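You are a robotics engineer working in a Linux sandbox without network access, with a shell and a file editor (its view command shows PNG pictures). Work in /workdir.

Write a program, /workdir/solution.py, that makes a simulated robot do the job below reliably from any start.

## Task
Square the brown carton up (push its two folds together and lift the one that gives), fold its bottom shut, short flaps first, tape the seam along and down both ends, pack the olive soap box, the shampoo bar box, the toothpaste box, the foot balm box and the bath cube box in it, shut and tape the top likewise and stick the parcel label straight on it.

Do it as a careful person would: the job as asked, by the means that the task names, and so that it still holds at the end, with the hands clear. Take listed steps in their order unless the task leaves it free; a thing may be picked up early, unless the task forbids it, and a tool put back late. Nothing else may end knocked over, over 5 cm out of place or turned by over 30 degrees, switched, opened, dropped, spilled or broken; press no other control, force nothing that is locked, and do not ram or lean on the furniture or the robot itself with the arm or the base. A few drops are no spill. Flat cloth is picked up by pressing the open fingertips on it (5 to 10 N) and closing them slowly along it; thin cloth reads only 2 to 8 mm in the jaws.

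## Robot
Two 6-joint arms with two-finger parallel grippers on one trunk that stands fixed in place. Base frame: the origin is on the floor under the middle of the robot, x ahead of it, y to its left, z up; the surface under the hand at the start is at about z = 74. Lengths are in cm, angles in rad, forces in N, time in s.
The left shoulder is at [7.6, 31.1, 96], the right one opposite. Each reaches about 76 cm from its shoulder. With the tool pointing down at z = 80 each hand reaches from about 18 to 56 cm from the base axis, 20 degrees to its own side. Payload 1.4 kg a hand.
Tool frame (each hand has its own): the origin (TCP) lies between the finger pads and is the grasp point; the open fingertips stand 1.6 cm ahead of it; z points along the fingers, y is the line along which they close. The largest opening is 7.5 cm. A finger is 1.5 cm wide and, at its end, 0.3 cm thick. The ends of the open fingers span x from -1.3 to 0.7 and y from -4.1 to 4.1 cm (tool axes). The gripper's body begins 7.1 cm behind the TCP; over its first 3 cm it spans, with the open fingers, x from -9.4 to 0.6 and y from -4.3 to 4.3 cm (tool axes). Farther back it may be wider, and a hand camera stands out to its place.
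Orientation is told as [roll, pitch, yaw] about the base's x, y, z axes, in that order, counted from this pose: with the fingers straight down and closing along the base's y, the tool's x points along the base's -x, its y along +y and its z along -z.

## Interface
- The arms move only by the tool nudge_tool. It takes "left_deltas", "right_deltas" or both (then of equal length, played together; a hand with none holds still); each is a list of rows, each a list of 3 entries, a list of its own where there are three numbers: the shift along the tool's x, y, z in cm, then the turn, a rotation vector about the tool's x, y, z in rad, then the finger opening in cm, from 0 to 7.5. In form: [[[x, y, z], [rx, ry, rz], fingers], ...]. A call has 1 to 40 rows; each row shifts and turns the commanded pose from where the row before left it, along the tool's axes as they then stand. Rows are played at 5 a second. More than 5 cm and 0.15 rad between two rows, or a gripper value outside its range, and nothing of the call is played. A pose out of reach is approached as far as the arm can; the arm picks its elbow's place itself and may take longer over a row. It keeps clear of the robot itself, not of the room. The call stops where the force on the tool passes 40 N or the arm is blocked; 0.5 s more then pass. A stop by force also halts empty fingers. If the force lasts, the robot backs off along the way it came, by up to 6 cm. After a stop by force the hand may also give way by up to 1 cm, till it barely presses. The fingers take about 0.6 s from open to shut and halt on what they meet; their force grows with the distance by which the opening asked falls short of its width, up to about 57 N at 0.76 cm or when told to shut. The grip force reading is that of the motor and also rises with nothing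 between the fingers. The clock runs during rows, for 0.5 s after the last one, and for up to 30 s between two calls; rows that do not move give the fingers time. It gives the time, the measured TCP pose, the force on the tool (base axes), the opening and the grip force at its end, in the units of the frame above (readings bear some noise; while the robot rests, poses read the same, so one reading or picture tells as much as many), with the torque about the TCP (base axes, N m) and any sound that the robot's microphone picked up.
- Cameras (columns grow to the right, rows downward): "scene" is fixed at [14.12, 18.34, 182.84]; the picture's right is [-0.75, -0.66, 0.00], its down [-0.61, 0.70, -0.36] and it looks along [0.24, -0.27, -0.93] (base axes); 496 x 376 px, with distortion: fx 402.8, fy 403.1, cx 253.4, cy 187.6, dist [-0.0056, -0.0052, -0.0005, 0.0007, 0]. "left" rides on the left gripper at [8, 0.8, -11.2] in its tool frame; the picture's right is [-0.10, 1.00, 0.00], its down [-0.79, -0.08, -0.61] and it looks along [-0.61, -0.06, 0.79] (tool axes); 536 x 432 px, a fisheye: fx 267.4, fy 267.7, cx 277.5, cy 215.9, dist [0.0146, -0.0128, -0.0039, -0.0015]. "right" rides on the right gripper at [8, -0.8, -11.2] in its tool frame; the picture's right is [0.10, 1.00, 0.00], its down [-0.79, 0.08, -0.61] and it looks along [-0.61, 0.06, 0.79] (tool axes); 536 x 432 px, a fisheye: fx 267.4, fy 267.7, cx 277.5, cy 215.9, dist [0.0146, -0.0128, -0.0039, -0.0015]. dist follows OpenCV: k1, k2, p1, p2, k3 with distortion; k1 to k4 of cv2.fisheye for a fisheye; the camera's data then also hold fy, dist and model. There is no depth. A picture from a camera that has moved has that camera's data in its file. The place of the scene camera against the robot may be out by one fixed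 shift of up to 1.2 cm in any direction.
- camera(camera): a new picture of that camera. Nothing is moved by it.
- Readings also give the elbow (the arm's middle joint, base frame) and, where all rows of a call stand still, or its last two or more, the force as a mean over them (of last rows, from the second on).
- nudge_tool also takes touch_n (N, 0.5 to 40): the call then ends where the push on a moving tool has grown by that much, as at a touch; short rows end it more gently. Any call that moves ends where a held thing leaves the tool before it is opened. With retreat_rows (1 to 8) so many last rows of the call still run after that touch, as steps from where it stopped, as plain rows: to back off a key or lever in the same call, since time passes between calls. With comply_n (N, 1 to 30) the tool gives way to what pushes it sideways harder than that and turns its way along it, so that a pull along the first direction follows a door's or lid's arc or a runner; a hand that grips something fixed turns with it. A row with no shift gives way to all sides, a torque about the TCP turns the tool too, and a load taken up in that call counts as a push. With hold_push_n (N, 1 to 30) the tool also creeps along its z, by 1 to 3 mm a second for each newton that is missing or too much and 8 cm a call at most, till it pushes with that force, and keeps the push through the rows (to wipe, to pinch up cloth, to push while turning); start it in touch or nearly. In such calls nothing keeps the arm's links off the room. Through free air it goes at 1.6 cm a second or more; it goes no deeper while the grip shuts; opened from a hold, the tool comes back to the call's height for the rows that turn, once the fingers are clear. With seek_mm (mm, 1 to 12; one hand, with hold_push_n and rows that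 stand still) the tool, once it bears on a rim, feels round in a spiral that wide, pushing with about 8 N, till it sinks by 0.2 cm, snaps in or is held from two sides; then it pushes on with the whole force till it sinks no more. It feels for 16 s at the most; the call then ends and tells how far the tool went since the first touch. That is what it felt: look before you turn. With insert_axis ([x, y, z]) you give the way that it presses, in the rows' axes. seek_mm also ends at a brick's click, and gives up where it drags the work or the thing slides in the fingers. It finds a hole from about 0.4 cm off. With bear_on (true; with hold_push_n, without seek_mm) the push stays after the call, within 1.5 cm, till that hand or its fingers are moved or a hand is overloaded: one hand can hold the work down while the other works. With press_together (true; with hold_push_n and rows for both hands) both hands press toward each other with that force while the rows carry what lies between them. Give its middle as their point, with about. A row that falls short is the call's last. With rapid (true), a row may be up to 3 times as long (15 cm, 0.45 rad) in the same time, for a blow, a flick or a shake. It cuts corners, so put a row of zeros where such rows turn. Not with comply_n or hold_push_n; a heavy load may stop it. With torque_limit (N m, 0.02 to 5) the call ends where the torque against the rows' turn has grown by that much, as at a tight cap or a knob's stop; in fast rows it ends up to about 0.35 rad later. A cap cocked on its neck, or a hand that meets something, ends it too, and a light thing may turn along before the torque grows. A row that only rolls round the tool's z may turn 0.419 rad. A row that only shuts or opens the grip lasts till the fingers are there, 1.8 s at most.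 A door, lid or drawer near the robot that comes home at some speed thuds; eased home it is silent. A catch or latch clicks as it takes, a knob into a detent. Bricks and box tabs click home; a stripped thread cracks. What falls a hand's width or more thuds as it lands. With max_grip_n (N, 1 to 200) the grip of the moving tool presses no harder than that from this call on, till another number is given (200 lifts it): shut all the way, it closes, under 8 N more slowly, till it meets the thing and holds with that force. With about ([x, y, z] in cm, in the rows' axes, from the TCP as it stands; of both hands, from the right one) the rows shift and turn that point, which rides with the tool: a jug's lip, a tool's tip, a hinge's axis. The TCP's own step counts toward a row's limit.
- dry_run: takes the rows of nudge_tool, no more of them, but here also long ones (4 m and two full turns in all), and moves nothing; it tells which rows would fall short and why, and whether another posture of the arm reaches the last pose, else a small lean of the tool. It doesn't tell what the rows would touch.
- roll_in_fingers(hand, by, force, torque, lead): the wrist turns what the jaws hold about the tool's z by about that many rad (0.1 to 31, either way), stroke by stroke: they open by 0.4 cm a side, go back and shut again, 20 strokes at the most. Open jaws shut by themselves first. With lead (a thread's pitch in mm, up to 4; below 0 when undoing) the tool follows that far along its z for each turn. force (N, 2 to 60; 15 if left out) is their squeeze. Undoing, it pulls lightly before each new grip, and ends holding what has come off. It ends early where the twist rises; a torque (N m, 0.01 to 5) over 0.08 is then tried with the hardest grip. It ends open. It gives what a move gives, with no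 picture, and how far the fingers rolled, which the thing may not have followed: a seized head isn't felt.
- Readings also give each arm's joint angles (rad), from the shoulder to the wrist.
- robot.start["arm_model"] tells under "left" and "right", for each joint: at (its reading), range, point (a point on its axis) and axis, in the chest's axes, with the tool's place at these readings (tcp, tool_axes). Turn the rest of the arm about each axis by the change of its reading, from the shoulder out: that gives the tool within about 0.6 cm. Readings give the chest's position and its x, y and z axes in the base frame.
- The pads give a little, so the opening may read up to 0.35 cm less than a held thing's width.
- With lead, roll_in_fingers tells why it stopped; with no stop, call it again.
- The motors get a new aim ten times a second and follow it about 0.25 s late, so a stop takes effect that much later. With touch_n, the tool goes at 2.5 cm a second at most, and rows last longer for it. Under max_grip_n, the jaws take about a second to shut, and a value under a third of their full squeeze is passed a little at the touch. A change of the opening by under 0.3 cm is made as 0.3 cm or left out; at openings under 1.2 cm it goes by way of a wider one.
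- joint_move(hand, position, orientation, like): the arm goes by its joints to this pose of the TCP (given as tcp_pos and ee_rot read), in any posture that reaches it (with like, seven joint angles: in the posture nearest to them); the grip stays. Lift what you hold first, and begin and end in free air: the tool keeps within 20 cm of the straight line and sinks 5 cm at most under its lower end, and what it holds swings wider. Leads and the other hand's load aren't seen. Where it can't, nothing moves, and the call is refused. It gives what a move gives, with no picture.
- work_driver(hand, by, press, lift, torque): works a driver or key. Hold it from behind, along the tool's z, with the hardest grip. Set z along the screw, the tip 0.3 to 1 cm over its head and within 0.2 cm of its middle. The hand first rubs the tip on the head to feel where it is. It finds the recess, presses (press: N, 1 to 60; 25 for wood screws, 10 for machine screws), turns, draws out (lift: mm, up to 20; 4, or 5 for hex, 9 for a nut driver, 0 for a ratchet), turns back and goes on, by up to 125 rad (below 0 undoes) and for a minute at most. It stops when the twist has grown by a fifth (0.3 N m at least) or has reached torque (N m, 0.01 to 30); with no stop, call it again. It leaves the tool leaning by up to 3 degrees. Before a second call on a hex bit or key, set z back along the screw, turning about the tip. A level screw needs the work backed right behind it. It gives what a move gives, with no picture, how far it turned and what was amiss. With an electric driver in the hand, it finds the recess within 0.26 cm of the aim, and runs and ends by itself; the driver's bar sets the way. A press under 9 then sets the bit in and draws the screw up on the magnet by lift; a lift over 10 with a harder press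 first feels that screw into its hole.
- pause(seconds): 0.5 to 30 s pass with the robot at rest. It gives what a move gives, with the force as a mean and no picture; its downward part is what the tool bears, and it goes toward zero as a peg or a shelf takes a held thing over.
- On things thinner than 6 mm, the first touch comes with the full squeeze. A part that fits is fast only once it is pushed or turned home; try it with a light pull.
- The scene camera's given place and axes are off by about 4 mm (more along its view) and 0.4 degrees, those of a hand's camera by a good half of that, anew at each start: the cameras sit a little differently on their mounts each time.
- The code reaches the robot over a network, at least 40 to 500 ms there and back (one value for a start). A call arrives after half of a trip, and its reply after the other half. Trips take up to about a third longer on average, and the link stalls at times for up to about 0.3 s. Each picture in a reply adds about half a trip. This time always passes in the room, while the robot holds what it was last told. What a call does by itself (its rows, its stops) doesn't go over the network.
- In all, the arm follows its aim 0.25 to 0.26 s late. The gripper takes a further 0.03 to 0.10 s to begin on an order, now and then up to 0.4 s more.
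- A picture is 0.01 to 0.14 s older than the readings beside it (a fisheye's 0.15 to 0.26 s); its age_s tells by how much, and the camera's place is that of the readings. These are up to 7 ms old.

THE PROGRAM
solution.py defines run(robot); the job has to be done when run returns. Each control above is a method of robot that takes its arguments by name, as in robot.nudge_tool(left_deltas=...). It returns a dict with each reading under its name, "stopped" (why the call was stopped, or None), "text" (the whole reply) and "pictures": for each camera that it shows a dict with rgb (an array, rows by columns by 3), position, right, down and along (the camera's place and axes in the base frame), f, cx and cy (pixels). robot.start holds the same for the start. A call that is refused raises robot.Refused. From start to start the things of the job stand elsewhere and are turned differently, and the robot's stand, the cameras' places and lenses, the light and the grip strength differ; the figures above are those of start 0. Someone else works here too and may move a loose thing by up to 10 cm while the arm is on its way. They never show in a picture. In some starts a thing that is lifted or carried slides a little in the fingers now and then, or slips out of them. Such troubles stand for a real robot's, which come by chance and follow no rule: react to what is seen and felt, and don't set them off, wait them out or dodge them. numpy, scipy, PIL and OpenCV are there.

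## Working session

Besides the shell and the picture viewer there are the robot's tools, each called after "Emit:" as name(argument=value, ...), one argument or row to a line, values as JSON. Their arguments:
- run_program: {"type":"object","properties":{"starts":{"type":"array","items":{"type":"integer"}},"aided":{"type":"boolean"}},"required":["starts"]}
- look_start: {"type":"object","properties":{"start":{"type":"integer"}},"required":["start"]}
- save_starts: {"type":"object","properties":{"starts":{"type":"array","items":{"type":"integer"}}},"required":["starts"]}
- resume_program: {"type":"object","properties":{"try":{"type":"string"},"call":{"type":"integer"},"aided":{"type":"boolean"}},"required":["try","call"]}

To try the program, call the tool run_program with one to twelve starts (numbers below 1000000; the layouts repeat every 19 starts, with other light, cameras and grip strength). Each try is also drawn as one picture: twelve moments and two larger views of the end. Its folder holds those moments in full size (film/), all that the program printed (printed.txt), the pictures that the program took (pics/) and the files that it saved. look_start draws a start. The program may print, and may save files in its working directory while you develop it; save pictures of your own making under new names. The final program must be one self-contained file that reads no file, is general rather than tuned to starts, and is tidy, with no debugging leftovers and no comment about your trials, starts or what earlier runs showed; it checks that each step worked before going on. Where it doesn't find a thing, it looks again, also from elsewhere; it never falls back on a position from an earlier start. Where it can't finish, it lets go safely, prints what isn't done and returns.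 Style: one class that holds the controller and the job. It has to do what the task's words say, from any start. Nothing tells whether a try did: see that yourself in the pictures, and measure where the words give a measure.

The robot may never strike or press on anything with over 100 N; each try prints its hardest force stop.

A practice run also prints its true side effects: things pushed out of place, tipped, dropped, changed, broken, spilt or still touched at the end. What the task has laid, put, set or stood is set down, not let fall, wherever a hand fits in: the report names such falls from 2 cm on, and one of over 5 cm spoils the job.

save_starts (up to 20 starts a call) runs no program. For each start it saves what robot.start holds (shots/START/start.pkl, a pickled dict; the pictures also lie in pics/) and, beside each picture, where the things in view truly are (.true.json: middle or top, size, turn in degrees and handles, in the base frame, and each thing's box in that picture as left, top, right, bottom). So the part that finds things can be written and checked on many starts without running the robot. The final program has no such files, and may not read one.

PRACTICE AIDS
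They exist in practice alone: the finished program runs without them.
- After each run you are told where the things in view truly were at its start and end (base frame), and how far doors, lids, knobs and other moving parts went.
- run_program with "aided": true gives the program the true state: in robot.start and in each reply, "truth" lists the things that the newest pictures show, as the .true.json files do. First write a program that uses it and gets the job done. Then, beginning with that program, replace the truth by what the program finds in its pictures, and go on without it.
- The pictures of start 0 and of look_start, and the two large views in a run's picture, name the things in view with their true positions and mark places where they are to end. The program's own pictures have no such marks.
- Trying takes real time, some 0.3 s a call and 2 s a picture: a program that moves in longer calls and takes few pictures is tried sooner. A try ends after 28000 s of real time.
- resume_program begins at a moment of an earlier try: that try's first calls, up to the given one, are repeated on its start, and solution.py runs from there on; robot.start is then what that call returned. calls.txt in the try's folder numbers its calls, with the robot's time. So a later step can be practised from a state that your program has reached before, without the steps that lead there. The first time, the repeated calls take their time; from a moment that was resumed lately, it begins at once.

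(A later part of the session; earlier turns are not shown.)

```bash
cd /workdir && cat src/y_job.py src/z_run.py
```

```text
    # ---------------------------------------------------------------- the job

    def withdraw(self):
        """Sets down what the hands carry, lets go of all else and takes the hands away."""
        def back_off(hand, *shifts):
            for by in shifts:
                with contextlib.suppress(Trouble):
                    return self.move(**{hand: self.shifted(hand, by)}, step=1.5)

        for hand in SIDE:
            if self.carrying[hand] and self.carrying[hand][0] == "carton":
                self.carrying[hand] = None
                back_off(hand, -3.0 * UP)
            if self.carrying[hand] and self.carrying[hand][0] != "label" and self.opening(hand) < 1.2:
                self.held[hand] = self.carrying[hand] = None
        for hand in sorted(SIDE, key=lambda hand: not self.carrying[hand]):
            self.take_up(hand)
            if self.carrying[hand]:
                back_off(hand, 10 * UP, 6 * UP, 3 * UP)
            elif not self.is_parked(hand):
                self.fingers(hand, min(self.opening(hand) + 2.5, 7.5) if self.opening(hand) > 0.1 else 0.0)
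                back_off(hand, 2 * UP - 4 * self.aim[hand].R[:, 2], 5 * UP, 4 * UP + 3 * AHEAD)
        self.park(*(hand for hand in SIDE if not self.carrying[hand]))
        for hand in SIDE:
            if self.carrying[hand] and self.carrying[hand][0] == "gun":
                self.lay_gun(self.poses["gun"])
            elif self.carrying[hand] and self.carrying[hand][0] in BOXES:
                self.park(hand)
                view = self.look("scene")
                for name in set(BOXES) - {*self.packed, self.carrying[hand][0]}:
                    self.find(name, view)
                self.put_aside(hand, self.carrying[hand][0], self.free_places(hand, self.carrying[hand][0]))
        self.park()

    def look_over(self):
        """Finds the carton and the loose things anew."""
        if self.table is None:
            return
        if self.carton.shear < 10:
            self.locate("flat")
            view = self.look("scene")
        else:
            standing = self.carton.R[2, 2] > 0.5 and (max(self.carton.flaps) > 0 or self.packed)
            view = self.see_carton(*part_shut(self.carton) if standing else tumbled(self.carton))
        for name in ("gun", *BOXES):
            if name not in self.packed and not (name in self.blocks and self.refine(name, view, self.poses[name])):
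                self.locate(name, view)

    def make_room(self):
        """Takes the gun and the boxes out of the carton's way."""
        self.ready_gun()
        self.clear_site(wait=True)
        self.place_flat()
        self.clear_site()

    def open_carton(self):
        """Squares the carton up and stands it on the site with its bottom flaps on top."""
        for _ in range(8):
            tube, (place, yaw) = self.carton, self.site("fold")
            if tube.R[2, 2] > 0.5:
                if abs(tube.shear - 90) < 4:
                    return
                self.shear_square(place, yaw)
            elif tube.shear > 22:
                self.stand_up(place, yaw + 12)
            else:
                if self.tries:
                    self.make_room()
                self.place_flat()
                self.square_up()
            self.see_carton(tube)
        raise Trouble("the carton does not stay square")

    def bring_to(self, name):
        for _ in range(4):
            if self.is_at(name):
                return
            tube = self.carton
            self.swing_round(*self.site(name))
            self.see_carton(tube)

    def fold_shut(self):
        """Folds the flaps at the upper end, the short ones first."""
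        self.let_flaps_up()
        if max(self.carton.flaps[1::2]) < 20:
            self.bring_to("fold")
            most = min(152 + 4 * self.tries, 160)
            self.shut_short_flaps(left=most, right=108 if self.carton.shut else most)
            self.see_carton()
            self.bring_to("tape")
        self.shut_long_flaps()
        self.see_carton(*part_shut(self.carton))
        self.creased = True

    def tape_shut(self):
        """Tapes the seam at the upper end."""
        if not self.creased:
            if min(self.carton.flaps) > 80 and self.taped():
                return
            self.fold_shut()
        self.locate("gun")
        self.ready_gun()
        self.take_gun()
        try:
            self.tape()
        finally:
            self.keep_clear_of(self.carton._replace(flaps=(90, 50, 90, 50)))
        self.park("left")
        self.lay_gun(self.poses["gun"])
        if not self.taped():
            self.let_flaps_up()
            raise Trouble("the tape does not lie along the seam and down both ends")

    def turn_over(self):
        """Stands the carton on its taped bottom."""
        if not self.carton.shut:
            self.note(self.carton._replace(R=self.carton.R * [1, -1, -1], shear=90.0, shut=True, flaps=(0, 0, 0, 0)))
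        for _ in range(5):
            if self.carton.R[2, 2] > 0.5:
                return
            if self.carton.R[2, 2] < -0.5:
                self.tip_over()
            else:
                self.stand_up(*self.site("pack"))
            self.see_carton(*tumbled(self.carton))
        raise Trouble("the carton does not come to stand on its bottom")

    def pack_box(self, name):
        """Packs a box, and sees that it lies in the carton."""
        self.clear_site()
        self.bring_to("pack")
        before, mishap = self.contents(), None
        try:
            try:
                self.pack(name)
            except NoWay:
                self.fetch(name, 56)
                self.pack(name)
        except Trouble as trouble:
            mishap = trouble
            self.withdraw()
        changed = ndimage.binary_opening(np.linalg.norm(self.contents() - before, axis=-1) > 0.2, iterations=2)
        print("   changed", changed.sum() / 4)  #dbg
        self.park()
        if changed.sum() < 30 and (mishap or self.find(name, self.look("scene"))):
            raise mishap or Trouble(f"the {name} is not in the carton")
        self.packed.append(name)
        self.dbg_packed()  #dbg

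    def stick_label(self):
        """Sticks the label on, and sees that it lies straight."""
        if self.carrying["right"] or not self.label_shows():
            if not self.carrying["right"]:
                self.take_label()
            self.lay_label()
            if not self.label_shows():
                raise Trouble("the label is not on the carton")
        self.press_label()
        self.see_carton()
        if not self.label_shows():
            raise Trouble("the label does not stay on the carton")
        askew = abs(wrapped(self.poses["label"][2] - bearing(self.carton.R[:, 0]), 180))
        if askew > 8:
            print(f"The label has stuck {askew:.0f} degrees askew.")

    def attempt(self, step):
        """Does a step. After a trouble it lets go, looks again and takes the step up anew. Tells whether it is done."""
        self.body_margin = 0.0
        for self.tries in range(5):
            try:
                if self.tries:
                    self.withdraw()
                    self.look_over()
                step()
                return True
            except (Trouble, self.robot.Refused) as trouble:
                self.dbg_trouble(trouble)  #dbg
                print(f"Trouble: {trouble}.")
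        return False

    def steps(self):
        return [("find the things", self.survey), ("make room", self.make_room),
                ("square the carton up", self.open_carton), ("fold the bottom shut", self.fold_shut),
                ("tape the bottom", self.tape_shut), ("turn the carton over", self.turn_over),
                *((f"pack the {name}", functools.partial(self.pack_box, name)) for name in PLACES),
                ("fold the top shut", self.fold_shut), ("tape the top", self.tape_shut),
                ("put the tape gun back", self.return_gun), ("stick the label on", self.stick_label)]

    def run(self):
        """Does the steps in their order; where one cannot be done, it leaves things safe and says what is left."""
        steps = self.steps()
        for k, (_, step) in enumerate(steps):
            if not self.attempt(step):
                self.attempt(self.withdraw)
                if self.gun_home is not None and step != self.return_gun:
                    self.attempt(self.return_gun)
                print("Not done: " + "; ".join(what for what, _ in steps[k:]) + ".")
                return
        print("The carton is packed, taped and labelled.")


def run(robot):
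    CartonPacker(robot).run()
```

```bash
cd /workdir && cat src/f_flaps.py
```

```text
    # ---------------------------------------------------------------- shutting and taping

    def at_flap(self, k, posture, bent, push=0.0, off=0.0, along=0.0, outward=0.0):
        """The aim that has the shut fingertips on the outside of a flap that is bent in so far."""
        spin, lean, sweep = posture
        crease, out = side_of(self.carton, k)
        flap = flap_of(self.carton, k, bent).R
        lean = min(lean, np.interp(bent, [10, 90], [80, 25]) if k % 2 else 171 - bent)
        R = tilted(spin, lean, sweep * np.interp(bent, [60, 130], [1, 0.3]), -out)
        radius = np.interp(bent, [30, 90], [6.7, 5.7]) if k % 2 else 6.3
        edge = TIP + np.array([0.75, 0.3, 0.0]) * np.clip(-5 * flap[:, 0] @ R, -1, 1)
        spot = crease + radius * flap[:, 2] + (0.2 + off) * flap[:, 0] + along * self.seam()[1]
        return fingertip(spot, R, 0.0, outward * flap[:, 2] - push * flap[:, 0], edge)

    def on_flap(self, hand, k):
        """Where the fingertips are about a flap's crease (angle, distance), and how they push across and along it."""
        crease, out = side_of(self.carton, k)
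        off, force = self.point(hand, self.aim[hand].at) - crease, self.felt(hand, self.aim[hand].at)
        bent = np.degrees(np.arctan2(-off @ out, off[2]))
        flap = flap_of(self.carton, k, bent).R
        return bent, off @ flap[:, 2], -force @ flap[:, 0], force @ flap[:, 2]

    def folding(self, angles):
        """Flaps that go through these angles, for each side its own, as obstacles that give way to the fingertips."""
        ways = [[flap_of(self.carton, k, bent) for bent in way] for k, way in angles.items()]
        return [Block(np.array([[flap.centre - 2.0 * flap.R[:, 0]] for flap in way]),
                      np.array([flap.R for flap in way]), way[0].half) for way in ways]

    def shut_short_flaps(self, **last):
        """Pushes the short flaps in and creases them, each hand to its last angle."""
        tube, sides = self.carton, self.ends(self.carton)

        def way(hand, count):
            return np.minimum(np.linspace(0, max(last.values()), count), last[hand])

        def plan(hand, *posture):
            return [self.at_flap(sides[hand], posture, 0, 0, 3.0),
                    *(self.at_flap(sides[hand], posture, bent, 4.5) for bent in way(hand, 6))]

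        self.blocks["short flaps"] = self.folding({sides[hand]: [0, *way(hand, 6)] for hand in SIDE})
        try:
            chosen = self.choose_pair(plan, FLAP_POSTURES, "fold the short flaps", ("carton", "walls", *BOXES),
                                      need=1.0, enough=2.0, count=20)
        finally:
            self.note(tube)

        def both(steps):
            return {hand: [self.at_flap(sides[hand], chosen[hand], *step) for step in steps(hand)] for hand in SIDE}

        self.approach(**both(lambda hand: [(0, 0, 3.0)]))
        self.move(**both(lambda hand: [(bent, min(4.5, bent / 5)) for bent in way(hand, 12)]), step=1.3)
        self.dbg("pushed", *SIDE)  #dbg
        for hand in SIDE:
            bent, far = self.on_flap(hand, sides[hand])[:2]
            if bent < last[hand] - 25 or not 3.5 < far < 8.5:
                raise Trouble("a short flap does not go in")
        self.wait(10)
        self.move(**both(lambda hand: [(last[hand] - back, 0, off) for back, off in
                                       ((12, 0), (30, 0), (45, 0), (58, 0), (60, 2))]), step=2.0)
        flaps = {sides[hand]: 0.75 * (last[hand] - 25) for hand in SIDE}
        self.note(tube._replace(flaps=tuple(flaps.get(k, 0) for k in range(4))))

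    def pin_short_flap(self):
        """Presses the right short flap onto the boxes, hard enough to hold the carton still. Gives the way back."""
        top, d, across = self.seam()

        def plan(_, *posture):
            return [fingertip(top + along * d - 2.3 * across + z * UP, tilted(*posture, d), 0.0, -push * UP)
                    for along, z, push in ((-13, 6, 0), (-8.6, 4, 0), (-8.6, 0, 8), (-8.6, -1.2, 22))]

        self.blocks["long flaps"] += [flap_of(self.carton, self.ends(self.carton, 1)["left"], bent) for bent in (25, 50, 70, 90)]
        options = choices(graded(range(0, 360, 15)), graded(range(-20, 21, 10), 10, 100), graded(range(-20, 21, 10), 0, 50))
        aims = plan("right", *self.choose(["right"], plan, options, "hold the short flap down",
                                          ignore=("carton", "walls", "short flaps", *BOXES), enough=1.5)[1])
        self.approach(right=aims[0])
        self.move(right=aims[1:], step=1.5)
        self.dbg("pinned", "right")  #dbg
        if not -4.0 < self.point("right")[2] - top[2] < 0.2:
            raise Trouble("the short flap is not under the fingertips")
        return aims[1::-1]

    def slipperiness(self, hand, k, along, posture):
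        """How readily the fingertips slide on a long flap that they push, for the way the arm gives."""
        aim, flap = self.at_flap(k, posture, 15, 0, 0, along), flap_of(self.carton, k, 15).R
        levers = joint_torques(self.arms[hand], self.solved(hand, [aim])[0][0], aim.p + aim.R @ aim.at, flap[:, [2, 0]])
        give = levers.T @ (levers / STIFFNESS[:, None])
        steadiness = np.linalg.eigvalsh(np.linalg.pinv(give) + 1.25 * np.array([[0, 1], [1, 0]]))[0]
        return max(1.8 - steadiness, 0) + 5 * abs(give[0, 1])

    def fold_down(self, hands, alongs):
        """Pushes these hands' long flaps down and holds them, in steps from wherever the fingertips have got to.
        Gives the hands' ways back."""
        sides = self.ends(self.carton, 1)
        steps = [(0, 0, 3.0), (0, 0, 0), *((bent, 8.5, 0) for bent in (18, 36, 54, 72)), (90, 16, 0)]

        def aims(hand, option, *part):
            return [self.at_flap(sides[hand], option[1], *step[:3], option[0], *step[3:]) for step in part]

        def plan(hand, *option):
            return aims(hand, option, *steps)

        self.blocks["long flaps"] = self.folding({sides[hand]: [step[0] for step in steps] for hand in hands})
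        postures = choices(graded(range(0, 360, 20)), graded(range(40, 81, 10)), graded(range(-60, 61, 15), 0, 150))
        options = {hand: sorted((cost + self.slipperiness(hand, sides[hand], *option), option)
                                for cost, option in choices(alongs, postures)) for hand in hands}
        rules = dict(ignore=("carton", "walls", "short flaps", *BOXES), enough=2.0)
        try:
            if len(hands) == 2:
                chosen = self.choose_pair(plan, options, "fold the long flaps", need=1.0, count=30, **rules)
            else:
                chosen = dict([self.choose(hands, plan, options[hands[0]], "fold a long flap", **rules)])
        finally:
            self.keep_clear_of(self.carton)
        print("      slip", [F(self.slipperiness(h, sides[h], *o), 2) for h, o in chosen.items()])  #dbg
        (self.approach if len(hands) == 2 else self.travel)(**{hand: plan(hand, *chosen[hand])[0] for hand in hands})
        self.move(**{hand: aims(hand, chosen[hand], steps[1]) for hand in hands}, step=1.5)
        for _ in range(16):
            state = {hand: self.on_flap(hand, sides[hand]) for hand in hands}
            print("      flap", self.robot.n, *[F(s) for s in state.values()], self.truth(quiet=True) and self.flap_angles())  #dbg
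            least = min(bent for bent, *_ in state.values())
            if least > 74 or not all(3.0 < far < 8.8 for _, far, *_ in state.values()):
                break
            self.move(**{hand: aims(hand, chosen[hand], (least + 12, np.clip(push, 1, 11), 0, np.clip(outward, -2, 2)))
                         for hand, (_, _, push, outward) in state.items()}, step=1.5)
        ways = {hand: aims(hand, chosen[hand], (max(least - 8, 0), 2, 0), (max(least - 30, 0), 0, 0), (max(least - 40, 0), 0, 2))
                for hand in hands}
        for push in (16, 8) if least > 74 else ():
            if self.move(**{hand: aims(hand, chosen[hand], (90, 0.6 * push, 0), (90, push, 0)) for hand in hands}, step=1.5):
                break
        self.dbg("pushed", *hands)  #dbg
        state = {sides[hand]: self.on_flap(hand, sides[hand]) for hand in hands}
        down = [k for k, (bent, far, *_) in state.items() if 76 < bent < 108 and 3.0 < far < 8.8]
        flaps = [90 if down and not k % 2 else bent for k, bent in enumerate(self.carton.flaps)]
        for k in state:
            flaps[k] = 90 if k in down else max(flaps[k], 0.75 * (least - 25))
        self.note(self.carton._replace(flaps=tuple(flaps)))
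        if len(down) < len(hands):
            self.move(**ways, step=1.5)
            raise Trouble("a long flap does not go down")
        return ways

    def let_flaps_up(self):
        """Takes the long flaps that were held down to have sprung back."""
        self.note(self.carton._replace(flaps=tuple(min(bent, 50) if k % 2 else bent
                                                   for k, bent in enumerate(self.carton.flaps))))

    def shut_long_flaps(self):
        """Pushes the long flaps in. One that is part way in goes first and holds the carton for the other; so does
        the far one where a short flap stands up and has to be held down for it."""
        tube, sides = self.carton, self.ends(self.carton, 1)
        first = max(SIDE, key=lambda hand: tube.flaps[sides[hand]])
        beside = graded((-5, -3.5, -2), -5, 5)
        if tube.flaps[sides[first]] > 30:
            ways = self.fold_down([first], beside)
            ways.update(self.fold_down([OTHER[first]], beside))
        elif tube.shut:
            away = self.pin_short_flap()
            ways = self.fold_down(["left"], beside[:2])
            self.move(right=away, step=2.5)
            ways.update(self.fold_down(["right"], beside))
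        else:
            ways = self.fold_down(list(SIDE), graded((0,)))
        self.wait(2)
        self.move(**ways, step=2.0)
        self.let_flaps_up()

    def seam(self):
        """The middle of the shut carton's top, the way along the seam toward the left, and the way across it."""
        d = self.carton.R[:, 0] * np.sign(self.carton.R[1, 0])
        return self.carton.centre + (HINGE[1] + CARD / 2) * UP, d, np.cross(d, UP)

    def hold_seam(self):
        """Presses both long flaps down with the left hand's two fingers."""
        top, d, _ = self.seam()

        def plan(hand, slant):
            return [fingertip(top + 7.5 * d + z * UP, leaning(-d, slant, d), gap, -push * UP, np.array([0.4, 0.0, 1.6]))
                    for z, gap, push in ((9, 7.5, 0), (4.5, 7.5, 0), (2.8, 6.6, 8), (0.1, 5.6, 16))]

        option = self.choose(["left"], plan, choices(graded(range(0, 51, 10), 30, 40)), "hold the flaps down",
                             ignore=CARTON)[1]
        aims = plan("left", *option)
        self.approach(left=aims[0], ignore=("carton",))
        self.creased = False
        self.move(left=aims[1:], step=1.2, rest=2)
        if abs(self.point("left", aims[-1].at)[2] - top[2]) > 1.4:
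            raise Trouble("the long flaps are not flat under the fingers")
        self.note(self.carton._replace(flaps=(90, 90, 90, 90)))

    def roller(self, along, height, lean, forward=0.0, down=0.0, aside=0.0):
        """The aim that has the gun's roller there at the seam, its handle leaning forward, with that push."""
        top, d, across = self.seam()
        R = turned(d, 3.5) @ turned(across, -lean) @ np.column_stack([-UP, -d, -across])
        spot = top + along * d + height * UP + (aside + self.roller_offset + self.roller_trim) * across
        return self.gun_aim(spot - R @ GUN_ROLLER, R)._replace(push=forward * d - down * UP)

    def roll(self, *steps, step=1.5):
        """Takes the roller through these steps. Gives where it is then read: along the seam and over the top."""
        self.move(right=[self.roller(*s) for s in steps], step=step, turn=0.08)
        self.dbg_roller(steps[-1])  #dbg
        top, d, _ = self.seam()
        off = self.point("right", self.aim["right"].at) - top
        return off @ d, off[2]

    def steer(self):
        """Makes up for how far the roller has strayed from the seam."""
        top, _, across = self.seam()
        astray = (self.point("right", self.aim["right"].at) - top) @ across - self.roller_offset
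        self.roller_trim = np.clip(self.roller_trim - 0.6 * astray, -1.5, 1.5)

    def roll_along(self, steps):
        """Takes the roller along the top, step by step, and back a little where no tape is heard to come off.
        Gives its height at the end."""
        k, silent, spare = 0, 0, 2
        while k < len(steps):
            z = self.roll(steps[k])[1]
            if abs(z - steps[k][1]) > 1.5:
                raise Trouble("the roller does not stay on the carton's top")
            self.steer()
            k, silent = k + 1, 0 if "rip" in self.last["text"] else silent + 1
            if silent == 3 and spare:
                k, silent, spare = max(k - 4, 0), -2, spare - 1
        return z

    def aim_roller(self):
        """Looks along the held seam with the left hand's camera, and makes up for how far the roller hangs beside it."""
        top, d, across = self.seam()
        view, aside = self.look("left"), np.arange(-6, 6.01, 0.1)

        def rows(image, middles):
            return sampled(image, project(view, np.array(middles)[:, None] + aside[:, None] * across))

        tape = rows(view.tint @ unit(TINTS["tape"]), [top - 8 * d + z * UP for z in np.arange(2.0, 6.1, 0.25)]) > 0.62
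        middles = [aside[row].mean() for row in tape if 42 < row.sum() < 62]
        light = rows(view.light, [top + along * d for along in range(-6, 1)]).mean(0)
        seam = aside[np.argmin(light - ndimage.median_filter(light, 15) + 0.02 * aside ** 2)]
        read = (self.point("right", self.aim["right"].at) - top) @ across
        print("      roller", F(tape.sum(1), 0), F(middles), "seam", F([seam, read, (light - ndimage.median_filter(light, 15)).min()], 2))  #dbg
        if len(middles) > 1 and abs(offset := seam + read - np.median(middles)) < 2.2:
            self.roller_offset = offset
        elif self.tries < 3:
            raise Trouble("the tape gun has shifted in the fingers")

    def side_hold(self):
        """Aims for the left hand to press on the carton's top from the side, out of the gun's way."""
        top, d, across = self.seam()

        def plan(hand, along, spin, lean, sweep):
            R = tilted(spin, lean, sweep, -across)
            return [fingertip(top + along * d + 6.3 * across + z * UP, R, 0.0, -push * UP)
                    for z, push in ((3, 0), (0, 16))]

        later = self.solved("right", [self.roller(*s) for s in ((-2, 1.2, -5), (4, 1.2, 20), (10, 1.2, 42),
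                                                                (13, -6, 50), (19, -6, 35))])[0]
        options = choices(graded((-3, 0, 3), 0, 20), graded(range(0, 360, 45)), graded(range(0, 46, 15), 30, 100),
                          graded(range(-45, 46, 15), 0, 100))
        found = self.ranked("left", plan, options, (*CARTON, "arm"), count=60)
        if not found:
            raise Trouble("there is no way to hold the carton for the tape")
        return max(found, key=lambda f: f[0] + min(2.5, self.arms_apart(
            "right", later, self.solved("left", f[2])[0][1], None, 0.0).min()))[2]

    def tape(self):
        """Lays one strip up the right end, along the seam and down the left end, and pulls it off there."""
        d = self.seam()[1]
        end, leg = LONG + CARD + 1.2, 7.0
        self.roller_offset = self.roller_trim = 0.0
        steady = self.side_hold()
        self.travel(right=self.roller(-end - 3.5, 4, 8))
        self.hold_seam()
        self.dbg("hold", "left")  #dbg
        self.roll((-8, 4, -5), step=2.5)
        self.wait(0.5)
        self.aim_roller()
        _, level = self.roll((-8, 3.5, -5, 0, 0, -5.5), (-8, 1.2, -5, 0, 3, -5.5))
        if not -0.2 < level < 2.6:
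            raise Trouble("the roller does not find the carton's top")
        self.roll((-8, level + 2, -5, 0, 0, -5.5), (-end - 3.5, level + 2, 6), (-end - 3.5, level - leg, -5), step=2.0)
        wall, _ = self.roll((-end, level - leg, -5), (-end, level - leg, -5, 4.5))
        if abs(wall + end) > 2.5:
            raise Trouble("the roller does not find the carton's end")
        _, z = self.roll((wall, level - leg, -5, 7), (wall, level - 3.3, -5, 7, -1))
        self.roll((wall, 2 * level - 5.3 - z, -5, 6.5, -1))
        wall = max(wall, self.roll((wall, level - 2, -5, 0.8))[0] + 0.25)
        for over in (0.7, 1.4, 2.1):
            along, z = self.roll((wall, level + over, -5, 0.5, -0.5), (wall + 1.9 + over / 2, level + over, -5, 0, -0.5))
            if along > wall + 1.6 and self.roll((along, level, -5, 0.5, 2), (along, level, -5, 0.8, 9))[1] > level - 1.2:
                break
            self.roll((wall - 1, level - 2, -5))
        else:
            raise Trouble("the roller does not get onto the carton")
        self.roll_along([(along, level, -5, 1.2, 11) for along in wall + np.linspace(3.5, 9.5, 5)])
        self.move(left=self.shifted("left", 3 * UP + 1 * d))
        self.travel(left=steady[0]._replace(gap=0.0))
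        self.move(left=steady[1], step=1.2)
        self.dbg("steady", "left")  #dbg
        far = wall + 2 * end
        leans, presses = (-1, 4, 10, 17, 25, 33, 42, 50), (11, 11, 11, 10.5, 10, 9.5, 9, 7.5)
        level = self.roll_along([(along, level, lean, 1.2, press)
                                 for along, lean, press in zip(np.linspace(wall + 11, far - 4, 8), leans, presses)])
        for along in np.arange(far - 2.4, far + 3.5, 0.8):
            wall, z = self.roll((along, level, 50, 1, 7))
            if z < level - 1.2:
                break
        else:
            raise Trouble("the roller does not get off the carton")
        self.roller_trim = 0.0
        self.roll((wall, z, 50), (wall, level - 2.6, 50))
        wall, _ = self.roll((wall - 1.5, level - 2.6, 50, -3, 0.8))
        for down in (2.4, 4.5, leg + 0.6):
            self.steer()
            self.roll((wall, level - down, 50, -5, 0.9))
        self.roll((wall, level - leg, 50), (wall + 1.5, level - leg, 40))
        for out in (3, 5, 7, 9, 11):
            self.roll((wall + out, level - leg + 0.3 * out, 30))
            if "snap" in self.last["text"]:
                break
        self.move(left=steady[0])

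    def taped(self):
        """Whether tape shows along the whole seam and down both ends."""
        above = self.see_carton(*part_shut(self.carton))
        top, d, across = self.seam()

        def shows(view, stations):
            points = np.array(stations)[:, None] + np.linspace(-6.5, 6.5, 27)[:, None] * across
            tan = sampled(view.tint @ unit(TINTS["tape"]), project(view, points))
            strip, beside = np.sort(tan[:, 9:18])[:, -4], np.median(np.hstack([tan[:, :5], tan[:, -5:]]), axis=1)
            print("      tape", F(strip, 2), F(strip - beside, 2))  #dbg
            return bool(np.all(strip > beside + 0.08))

        if not shows(above, [top + along * d for along in range(-10, 11, 2)]):
            return False
        for hand, side in SIDE.items():
            edge = top + side * (LONG + CARD) * d
            if any(self.look_at(hand, edge - 4 * UP, far, face=side * d, slant=72.5) for far in (24, 20, 28)):
                if not shows(self.look(hand), [edge - down * UP for down in (1.5, 2.5, 3.5)]):
                    return False
            self.park(hand)
        return True
```

```bash
cd /workdir && cat src/e_job.py
```

```text
    # ---------------------------------------------------------------- squaring and turning the carton

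    @staticmethod
    def site(name):
        return np.array(SITES[name][:2]), SITES[name][2]

    def is_at(self, name, cm=2.5, degrees=7):
        place, yaw = self.site(name)
        return (np.linalg.norm(self.carton.centre[:2] - place) < cm
                and abs(wrapped(bearing(self.carton.R[:, 0]) - yaw, 180)) < degrees)

    def note(self, tube):
        """Takes the carton to be there and in that shape."""
        self.carton = tube
        self.keep_clear_of(tube)

    def keep_clear_of(self, tube):
        parts = panels(tube)
        spread = (corners(parts) - tube.centre) @ tube.R
        low, high = spread.min(0), spread.max(0)
        self.blocks.update({"carton": [Block(tube.centre + tube.R @ (low + high) / 2, tube.R, (high - low) / 2)],
                            "walls": parts[:8], "short flaps": parts[8::2], "long flaps": parts[9::2]})

    def square_up(self):
        """Pushes the two folds together, lifts the right one and bends the walls up."""
        flat = self.carton
        u = flat.R[:, 0]
        v = np.cross(UP, u)
        fold = {hand: np.array([*(flat.centre - 19.5 * side * u)[:2], TABLE]) for hand, side in SIDE.items()}

        def prop(out, z=0.0, push=None, lean=30):
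            return fingertip(fold["left"] - out * u + z * UP, leaning(u, lean, -v), 0.0, push)

        def lifter(out, z, push=None, lean=18):
            return fingertip(fold["right"] + out * u + z * UP, leaning(-u, lean, -v), 0.0, push)

        def arc(angle, press, drive=3.0, radius=16.1):
            spoke = turned(v, -angle) @ u
            return lifter(radius * spoke @ u - 16.1, 0.3 + radius * spoke[2], drive * np.cross(spoke, v) - press * spoke)

        def bend(*steps):
            aims = [arc(*step) for step in steps]
            self.move(left=[prop(0, 0, max(-aim.push @ u, 2) * u - 1.5 * UP, np.interp(step[0], [55, 85], [30, 39]))
                            for step, aim in zip(steps, aims)], right=aims, step=1.5)

        def span():
            return np.linalg.norm(self.point("left") - self.point("right"))

        if min(self.rate("left", [prop(2.3)], ("table", *CARTON))[1], self.rate("right", [lifter(2.3, 0)], ("table", *CARTON))[1]) < 0:
            raise NoWay("there is no room for the hands at the carton's folds")
        self.approach(left=prop(2.5, 4), right=lifter(2.5, 4))
        for height, lean, force in ((0.72 - 0.1 * self.tries, 18, 24), (0.3, -12, 27), (0.85, 18, 27), (0.55, 18, 30), (0.0, -12, 30)):
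            self.move(left=[prop(2.3, 0.5), prop(2.3, 0, -2 * UP)],
                      right=[lifter(2.3, 0.5, None, lean), lifter(2.3, 0, -2 * UP, lean)], step=1.5)
            self.dbg_tips("floor", fold, u)  #dbg
            z = min(self.point("right")[2] - TABLE, 0.6) + height
            asked = z + 0.5
            for _ in range(3 if height else 0):
                self.move(right=lifter(2.3, asked, None, lean))
                error = self.point("right")[2] - TABLE - z
                if abs(error) < 0.08:
                    break
                asked -= error
            self.move(left=[prop(0, 0, -1.5 * UP), prop(0, 0, 6 * u - 1.5 * UP)],
                      right=[lifter(0, z, None, lean), lifter(0, z, -6 * u, lean)], step=0.8)
            apart = span()
            self.dbg_tips("met", fold, u)  #dbg
            if apart < 37.8:
                raise Trouble("a fingertip has missed the carton's fold")
            for hand in SIDE:
                fold[hand] += (self.point(hand) - fold[hand]) @ u * u
            self.move(left=[prop(0, 0, f * u - 1.5 * UP) for f in (12, force)],
                      right=[lifter(-0.2, z + h, -f * unit(39 * u + h * UP), lean) for f, h in ((12, 2), (force, 3.5))],
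                      step=1.5, rest=2)
            self.dbg_tips("pop", fold, u)  #dbg
            bend((25, 16, 1.5), (40, 10, 2.5))
            print("   span", F([apart, span()]))  #dbg
            if span() < apart - 5:
                raise Trouble("a fingertip has slipped off the carton's fold")
            if span() < apart - 1.2:
                break
            self.move(left=[prop(0, 0, 8 * u), prop(0, 0, 4 * u), prop(2, 1)],
                      right=[lifter(-0.3, 4, -8 * u), lifter(0, 0.6, -4 * u), lifter(2, 1.5)], step=1.5)
        else:
            raise Trouble("the carton does not open")
        bend((55, 8), (70, 8), (82, 8), (94, 8))
        self.wait(5)
        self.dbg("up")  #dbg
        bend((80, 4, 1.5), (65, 2, 0.5), (50, 0, 0), (40, 0, 0, 17.5))
        self.move(left=[prop(2, 0.5), prop(2.5, 4)], right=self.shifted("right", 4 * u + 3 * UP))
        centre = (fold["left"] + fold["right"]) / 2 + WIDE * (np.cos(np.radians(44)) - 1) * u
        self.note(on_table(flat._replace(centre=centre, shear=44.0)))

    def stand_up(self, place, yaw):
        """Takes the lying carton by the upper flap that is next to be shut, and stands it with that flap on top."""
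        start, sag, ways = self.carton, 7.0, {}
        upper = 1 if start.R[2, 1] > 0 else 3
        axis = start.R[:, 2]
        hinge = np.cross(axis, UP)
        pivot = np.array([*start.centre[:2], TABLE]) + ((corners(panels(start)) - start.centre) @ axis).min() * axis

        def carried(tilt, t=0.0, lift=0.0, swing=0.0, goal=place):
            raised = pivot + turned(hinge, tilt) @ (start.centre - pivot)
            R = turned(UP, t * swing) @ turned(hinge, tilt + (90 - tilt) * t) @ start.R
            return on_table(start._replace(centre=(1 - t) * raised + t * np.array([*goal, 0.0]), R=R), lift)

        def way(bend, swing, goal):
            stages = [(carried(share * (bend - sag)), share * sag) for share in (0, 0, 0.33, 0.67, 1)]
            stages += [(carried(bend - sag, t, lift, swing, goal), bent) for t, lift, bent in
                       ((0, 2.5, sag), *((t, 3.2, sag) for t in (0.2, 0.4, 0.6, 0.8)), (1, 2.2, sag), (1, 0, 2))]
            return [(side_of(tube, upper)[0], flap_of(tube, upper, -bent).R) for tube, bent in stages]

        def body_clears(along, sweep, bend, side):
            flap = flap_of(start, upper)
            R = flap.R @ turned(AHEAD, sweep) @ frame(-UP, [0, side, 0])
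            return all(body_gap(Aim(flap.centre + flap.R @ [0, along, 1.4], turned(hinge, angle) @ R, 3.0), panels(start)[8:]) > 0.2
                       for angle in (0, bend))

        def plan(hand, grip, swing, goal):
            along, sweep, bend, side = grip
            if (bend, swing, goal) not in ways:
                ways[bend, swing, goal] = way(bend, swing, goal)
            stages = ways[bend, swing, goal]
            gaps = [7.5, *(0.8 + 4.3 * np.sin(np.radians(share * bend)) for share in (1, 0.9, 0.55, 0.2)), *[0.0] * 7]
            aims = [Aim(crease + R @ [0, along, 5.3 + 0.1 * min(k, 4)],
                        stages[max(k, 4)][1] @ turned(AHEAD, sweep) @ frame(-UP, [0, side, 0]), gap)
                    for k, ((crease, R), gap) in enumerate(zip(stages, gaps))]
            return [aims[0]._replace(p=aims[0].p - 6 * aims[0].R[:, 2]), *aims, Aim(aims[-1].p + 4.5 * UP, aims[-1].R, 4.0)]

        swing = wrapped(yaw - bearing(start.R[:, 0]), 180)
        middle = (start.centre - side_of(start, upper)[0]) @ flap_of(start, upper).R[:, 1]
        goals = [(np.hypot(x, y) / 20, tuple(np.add(place, (x, y)))) for x, y in ((0, 0), (-3, 3), (-3, -3))
                 if not x or self.table_margin([np.add(place, (x, y))]) > 10]
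        grips = [(cost, grip) for cost, grip in
                 choices(graded((-7, -3.5, 0, 3.5, 7), middle, 8), graded(range(-60, 61, 15), 0, 120),
                         graded((10, 20, 30, 40, 50), 10, 20), graded((1, -1))) if body_clears(*grip)]
        options = choices(grips, graded((swing, swing / 2, swing - np.copysign(180, swing)), swing, 100), goals)
        hand, option = self.choose(SIDE, plan, options, "stand the carton up", ignore=CARTON)
        aims = plan(hand, *option)
        self.approach(**{hand: aims[0]})
        self.move(**{hand: aims[1]}, step=2.0)
        self.move(**{hand: aims[2]}, rest=1, max_grip_n=200)
        self.move(**{hand: aims[3:6]}, step=1.5)
        self.fingers(hand, 0.0, max_grip_n=40)
        self.dbg("gripped", hand)  #dbg
        if self.opening(hand) < 0.12:
            if start.shut and self.tries:
                self.note(start._replace(centre=start.centre + FLAP * axis, R=turned(start.R[:, 0], 180) @ start.R))
            raise Trouble("the carton's flap is not in the fingers")
        self.carrying[hand] = "carton", None
        self.move(**{hand: aims[6:-2]}, step=2.5, turn=0.09)
        self.dbg("turned", hand)  #dbg
        self.carrying[hand] = None
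        self.move(**{hand: aims[-2]}, step=0.8)
        self.dbg("down", hand)  #dbg
        self.fingers(hand, 4.0)
        self.move(**{hand: aims[-1]}, step=2.0)
        self.note(carried(0, 1, 0, *option[-2:]))

    def ends(self, tube, first=0):
        """Which of two facing sides of the carton each hand is to work on."""
        leftmost = max((first, first + 2), key=lambda k: side_of(tube, k)[0][1])
        return {"left": leftmost, "right": (leftmost + 2) % 4}

    def lead_by_flaps(self, short, *legs, alone=False):
        """Takes the standing carton through stages by two facing flaps, or by one alone, and rests between the legs."""
        start, stages = self.carton, [tube for leg in legs for tube in leg]
        sides = self.ends(stages[len(stages) // 2 - 1], 0 if short else 1)

        def grasp(grip, tube, gap, back=0.0):
            k, side, sweep, offset, bend = grip
            crease, (out, along, up) = side_of(tube, k)[0], flap_of(tube, k, -bend).R.T
            R = turned(along, 1.4 * back * (bend > 0)) @ turned(out, sweep) @ frame(-up, side * along)
            return Aim(crease + offset * along + 5.8 * up - bend * 0.1 * (gap > 0) * out + back * UP, R, gap)

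        def plan(_, *grip):
            return [grasp(grip, start, 4.5, 4.8), grasp(grip, start, 4.5), *(grasp(grip, tube, 0.0) for tube in stages),
                    grasp(grip, stages[-1], 3.2), grasp(grip, stages[-1], 3.2, 4.8)]

        def grips(*ks):
            holds = choices(graded(ks), graded((1, -1)), graded(range(-70, 71, 10), 0, 60),
                            graded((0,) if short else (-7, -3.5, 0, 3.5, 7), 0, 30))
            holds = [(cost, hold) for cost, hold in holds if body_gap(grasp((*hold, 0), start, 4.5), panels(start)) > -0.4]
            return [(cost, (*hold, bend)) for cost, (hold, bend) in choices(holds, graded(range(0, 21, 5), 0, 20))]

        what = "take the carton by its flaps"
        if alone:
            chosen = dict([self.choose(SIDE, plan, grips(*sides.values()), what, ignore=CARTON)])
        else:
            chosen = self.choose_pair(plan, {hand: grips(sides[hand]) for hand in SIDE}, what, CARTON)
        aims = {hand: iter(plan(hand, *grip)) for hand, grip in chosen.items()}

        def following(count):
            return {hand: list(itertools.islice(aims[hand], count)) for hand in aims}

        self.approach(**following(1))
        self.move(**following(1), step=2.0)
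        self.move(**{hand: self.aim[hand]._replace(gap=0.0) for hand in aims}, rest=4, max_grip_n=45)
        self.dbg("gripped", *aims)  #dbg
        if min(self.opening(hand) for hand in aims) < 0.12:
            raise Trouble("the carton's flaps are not in the fingers")
        for leg in legs:
            if not self.move(**following(len(leg)), step=2.0, turn=0.08):
                raise Trouble("the carton does not follow the hands")
            self.dbg("led", *aims)  #dbg
            if leg is not legs[-1]:
                self.wait(10)
        self.move(**following(1), rest=2)
        self.move(**following(1), step=2.0)
        self.note(stages[-1])

    def on_the_way(self, place, yaw, t, shear):
        """The standing carton, so far on its way to a place."""
        start = self.carton
        return start._replace(centre=(1 - t) * start.centre + t * np.array([*place, start.centre[2]]), shear=shear,
                              R=turned(UP, t * wrapped(yaw - bearing(start.R[:, 0]), 180)) @ start.R)

    def shear_square(self, place, yaw):
        """Bends the standing carton past square, so that it stays square, and sets it there."""
        shear = self.carton.shear
        most = 138 if shear < 90 else 65
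        past = [self.on_the_way(place, yaw - 0.35 * (angle - 90), 1, angle) for angle in np.linspace(90, most, 3)]
        try:
            self.lead_by_flaps(True, [self.on_the_way(place, yaw, 0.5, (shear + 90) / 2), *past], past[1::-1])
        except NoWay:
            self.swing_round(place, yaw)

    def swing_round(self, place, yaw):
        """Takes the standing carton to a place, or halfway where the arms reach no farther; if need be with one hand."""
        for alone, share in itertools.product((False, True), (1.0, 0.5)):
            with contextlib.suppress(NoWay):
                stages = [self.on_the_way(place, yaw, share * t, self.carton.shear) for t in (0.25, 0.5, 0.75, 1)]
                return self.lead_by_flaps(False, stages, alone=alone)
        raise NoWay("there is no way to take the carton by its flaps")

    def tip_over(self):
        """Lays the standing carton on its side: the left hand pushes, the right one stops its foot and lets it down."""
        _, d, n = self.seam()
        start = self.carton
        shift = next((far for far in range(5, 11) if self.table_margin([(start.centre + (far - 21) * n)[:2]]) > 5.5), 11)
        half, height = WIDE + CARD, 2 * HINGE[1] + FLAP + CARD / 2
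        foot = np.array([*start.centre[:2], TABLE]) + (shift - half) * n

        def tipped(angle):
            turn = turned(d, -angle)
            return start._replace(centre=foot + turn @ (start.centre + shift * n - foot), R=turn @ start.R)

        def stop(hand, spin, lean, sweep):
            R = tilted(spin, lean, sweep, n)
            return [fingertip(foot + along * n + z * UP, R, 0.0)
                    for along, z in ((-shift - 3.5, 4.0), (-shift - 2, 1.6), (-0.3, 1.6), (-4, 3.0))]

        def tip(hand, option, angle, off=0.0):
            spot = ((2 * half + 0.3 + off) * n + (height - 2.0) * UP if hand == "left" else
                    (2 * half - 4.5) * n + (height + 1.8 + off) * UP)
            return fingertip(foot + turned(d, -angle) @ spot, tilted(*option, -SIDE[hand] * n), 0.0)

        def plan(hand, *option):
            return [tip(hand, option, angle, 1.5) for angle in
                    ((0, 20, 35, 50, 50, 50) if hand == "left" else (20, 20, 35, 50, 70, 90))]

        options = choices(graded(range(0, 360, 30)), graded(range(20, 71, 10), 50, 80), graded(range(-45, 46, 15), 0, 90))
        self.blocks["walls"] = [panels(tipped(17))[k] for k in range(12)]
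        stopping = stop("right", *self.choose(["right"], lambda *o: stop(*o)[2:], options, "stop the carton's foot",
                                              ignore=("carton", "short flaps", "long flaps"), need=-0.5, enough=0.5)[1])
        self.keep_clear_of(start)
        chosen = self.choose_pair(plan, options, "tip the carton", CARTON, count=20)

        def both(*angles):
            return {hand: [tip(hand, chosen[hand], angle) for angle in angles] for hand in SIDE}

        self.approach(left=tip("left", chosen["left"], 0, 3.0), right=stopping[0])
        self.move(right=stopping[1:3], step=1.2)
        self.dbg("slid", "right")  #dbg
        self.move(left=both(0, 7, 14, 19)["left"], step=1.0)
        self.dbg("tilted", *SIDE)  #dbg
        self.note(on_table(tipped(90)))
        self.keep_clear_of(tipped(19))
        self.move(right=stopping[3], step=2.0)
        self.travel(right=tip("right", chosen["right"], 19, 2.0), ignore=("carton",))
        self.move(**both(*range(22, 51, 7)), step=1.2)
        self.dbg("over", *SIDE)  #dbg
        self.move(right=both(58, 66, 74, 82, 90)["right"], step=1.2)
        self.dbg("down", *SIDE)  #dbg
        self.keep_clear_of(self.carton)
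        self.move(left=self.shifted("left", 4 * UP + 2 * n), right=self.shifted("right", 3 * UP - 1.5 * n))
```

```bash
cd /workdir && cat src/dev.py | head -150
```

```text
# ---------------------------------------------------------------- development only
import base64, pickle, traceback, zlib


def F(v, n=1):
    return "(" + " ".join(f"{x:.{n}f}" for x in np.ravel(v)) + ")"


plain = lambda o: (type(o).__name__, [plain(x) for x in o]) if hasattr(o, "_fields") else ("dict", {k: plain(v) for k, v in o.items()}) if isinstance(o, dict) else (type(o).__name__, [plain(x) for x in o]) if isinstance(o, (list, tuple)) else ("raw", o)
_print = print
def print(*a):
    with open("log.txt", "a") as f:
        _print(*a, file=f)


class Counting:
    def __init__(self, robot, n):
        self.robot, self.n, self.start, self.Refused = robot, n, robot.start, robot.Refused
        self.truth = robot.start.get("truth")

    def __getattr__(self, name):
        def call(**k):
            r = getattr(self.robot, name)(**k)
            self.n += 1
            new = r.get("truth")
            old = {t["name"]: t for t in self.truth or [] if "centre" in t}
            for t in new or []:
                if t["name"] in old and "carton " not in t["name"] and np.linalg.norm(np.subtract(t["centre"], old[t["name"]]["centre"])) > 1.5:
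                    near = min(np.linalg.norm(np.subtract(r[h + "_tcp_pos"], t["centre"])) for h in SIDE) if "left_tcp_pos" in r else 99
                    grip = min(r.get(h + "_finger_gap", 7.5) if np.linalg.norm(np.subtract(r.get(h + "_tcp_pos", 0), t["centre"])) < 9 else 7.5 for h in SIDE)
                    if "carton" not in t["name"] and grip > 5.9 or near > 25:
                        print(f"   ** MOVED[{self.n}] {t['name']} {old[t['name']]['centre']} {old[t['name']]['yaw']} -> {t['centre']} {t['yaw']} hand {near:.0f}")
            self.truth = new
            return r
        return call


class Dev(CartonPacker):
    T = None
    fake = None

    def play(self, rows, options):
        qs = {h: inverse_kinematics(AS_READ[h], *(np.array([pose[k] for _, pose in rows[h]]) for k in (0, 1)))[0] if h in rows
              else inverse_kinematics(AS_READ[h], *self.sent[h])[0] for h in SIDE}
        qa = {h: self.solved(h, [a for a, _ in rows[h]])[0] if h in rows else self.joints(h) for h in SIDE}
        apart = [self.arms_apart("left", q["left"], q["right"]).min() + 1.5 for q in (qs, qa)]
        if min(apart) < 1.5:
            print("   !! arms apart (cmd, aim)", F(apart))
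        for h in rows:
            cen, rad = arm_balls(self.arms[h], qa[h], self.tool_balls(h, rows[h][0][0].gap))
            near = [(round(min((block_distance(b, cen) - rad).min() for b in bl), 1), nm) for nm, bl in [*self.blocks.items(), ("robot", BODY)] if bl and nm in ("leaflet", "feeder", "robot") or bl and nm == "gun" and not any("gun" in f.name for f in traceback.extract_stack()) or bl and nm in BOXES and nm not in self.packed and h == "right"]
            if min(near)[0] < 0.5 and "pinch" not in str(options):
                self.warn(f"{h} {min(near)[0]} {min(near)[1]} in " + "<".join(f.name for f in traceback.extract_stack()[-3:-6:-1]))
        stopped = super().play(rows, options)
        if stopped:
            print(f"   ## STOP[{self.robot.n}]", self.last["stopped"], "in", "<".join(f.name for f in traceback.extract_stack()[-3:-6:-1]))
        return stopped

    def warn(self, text):
        print("   !! near", text)

    def say(self, hand, label="", at=TIP):
        p, R = self.pose(hand)
        a = self.aim[hand]
        print(f"[{self.robot.n}] {label} {hand[0]} at={F(p + R @ at)} e={F(p + R @ at - a.p - a.R @ at)} f={F(self.felt(hand, at))} g={self.opening(hand)} {self.last['stopped'] or ''}")

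    def truth(self, label="", cam=None, quiet=False):
        if cam:
            self.robot.camera(camera=cam)
        if self.robot.truth is None:
            return {}
        T = {t["name"].replace("brown carton ", ""): t for t in self.robot.truth}
        self.T = dict(self.T or {}, **T)
        W = {"".join(w[0] for w in k.split()): t["now"] for k, t in T.items() if "now" in t}
        wall = W.get("lw", W.get("rw", 180 - W.get("bw", 180)))
        s = f"wall={wall:.0f} " + " ".join(f"{k}={a:.0f}" for k, a in sorted(W.items()) if k[-1] == "f" and abs(a) > 0.6)
        c, i = T.get("brown carton"), T.get("inside")
        if not quiet:
            print(f"  T{self.robot.n}", label, s, (c["centre"], c["yaw"], c["tilt"]) if c else "", ("in", i["top"], i["yaw"]) if i and not c else "")
        return T

    def dbg(self, label, *hands):
        self.truth(label)
        if hands:
            print("      ", *[f"{h[0]}: e={F(self.point(h, self.aim[h].at) - self.aim[h].p - self.aim[h].R @ self.aim[h].at)} f={F(self.felt(h, self.aim[h].at))} g={self.opening(h)}" for h in hands], self.last["stopped"] or "")

    def dbg_tips(self, what, fold, u):
        self.truth(what)
        print("      ", *[f"{h[0]}: {F([(self.point(h) - fold[h]) @ u, self.point(h)[2] - TABLE], 2)} f={F([self.felt(h) @ u, self.felt(h)[2]])}" for h in SIDE])

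    def dbg_roller(self, step):
        top, d, n = self.seam()
        at = self.aim["right"].at; p = self.point("right", at) - top; f = self.felt("right", at)
        c = (self.truth(quiet=True).get("brown carton") or {})
        print(f"  R{self.robot.n}", F(step), "->", F([p @ d, p @ n, p[2]]), "f", F([f @ d, f @ n, f[2]]), c.get("centre", ""), c.get("yaw", ""), self.last["stopped"] or "", *re.findall("heard.*", self.last["text"]))

    def dbg_pictures(self):
        self.robot.camera(camera="left")
        T = self.truth("", "scene", True)
        g = T.get("blue tape gun") or {}
        if "handles" in g:
            top, d, n = self.seam()
            v = unit(np.array(g["centre"]) - g["handles"][0]); R = frame(-n - (-n @ v) * v, v) @ turned(UP, -9.9)
            p = np.array(g["centre"]) + R @ GUN_ROLLER - top
            print("       TRUE roller", F([p @ d, p @ n, p[2]]), g["tilt"], g["yaw"])

    def true_carton(self, E):
        T = self.truth("see", None, True)
        if not T:
            return None
        f = T.get("brown carton")
        if f is None:
            f = dict(T["inside"]) if "inside" in T else None
        ref = self.T["brown carton"] if f is None else f
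        R = turned(UP, wrapped(ref["yaw"] - bearing(E.R[:, 0]), 180)) @ E.R
        W = {k: t["now"] for k, t in T.items() if "now" in t}
        shear = W.get("left wall", W.get("right wall", 180 - W.get("back wall", 180 - E.shear)))
        if E.shut: shear = 90.0
        tube = E._replace(R=R, shear=shear)
        for name, ks in (("brown carton", (1, 3)), ("back wall", (1, 3)), ("left wall", (0, 2)), ("right wall", (0, 2))):
            if name in T:
                P = panels(tube)
                off = min((np.array(T[name]["centre"]) - P[k].centre for k in ks), key=np.linalg.norm)
                tube = tube._replace(centre=tube.centre + off)
                break
        flaps = list(E.flaps)
        for name, t in T.items():
            if name.endswith("flap") and (np.array(t["pivot"]) - tube.centre) @ tube.R[:, 2] > 0:
                flaps[int(np.argmin([np.linalg.norm(side_of(tube, k)[0] - t["pivot"]) for k in range(4)]))] = t["now"]
        return on_table(tube._replace(flaps=tuple(flaps)))

    def look(self, camera):
        view = super().look(camera)
        with open("looks.pkl", "ab") as f:
            pickle.dump(plain((self.robot.n, camera, view._replace(tint=None, light=None), {h: self.read_joints(h) for h in SIDE}, self.arms, None, self.robot.truth, self.blocks, self.poses, self.held)), f)
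        return view

    def true_of(self, name):
        T = {t["name"].replace("brown carton ", ""): t for t in self.robot.truth or []}
        t = T.get({"gun": "blue tape gun", "feeder": "parcel label", "label": "parcel label", "flat": "brown carton"}.get(name, name))
        if t:
            return np.array([*(np.array(t["centre"]) + 8 * heading(t["yaw"]) * (name == "flat"))[:2], t["yaw"] + 90 * (name in ("feeder", "label"))])

    def off(self, name, pose):
        t = self.true_of(name)
        if t is None:
            return "at " + F(pose)
        e = np.array(pose) - t
        return "err " + F([*e[:2], wrapped(e[2], 90 if name in ("shampoo bar box", "foot balm box") else 180 if name in (*BOXES, "label") else 360)])
```

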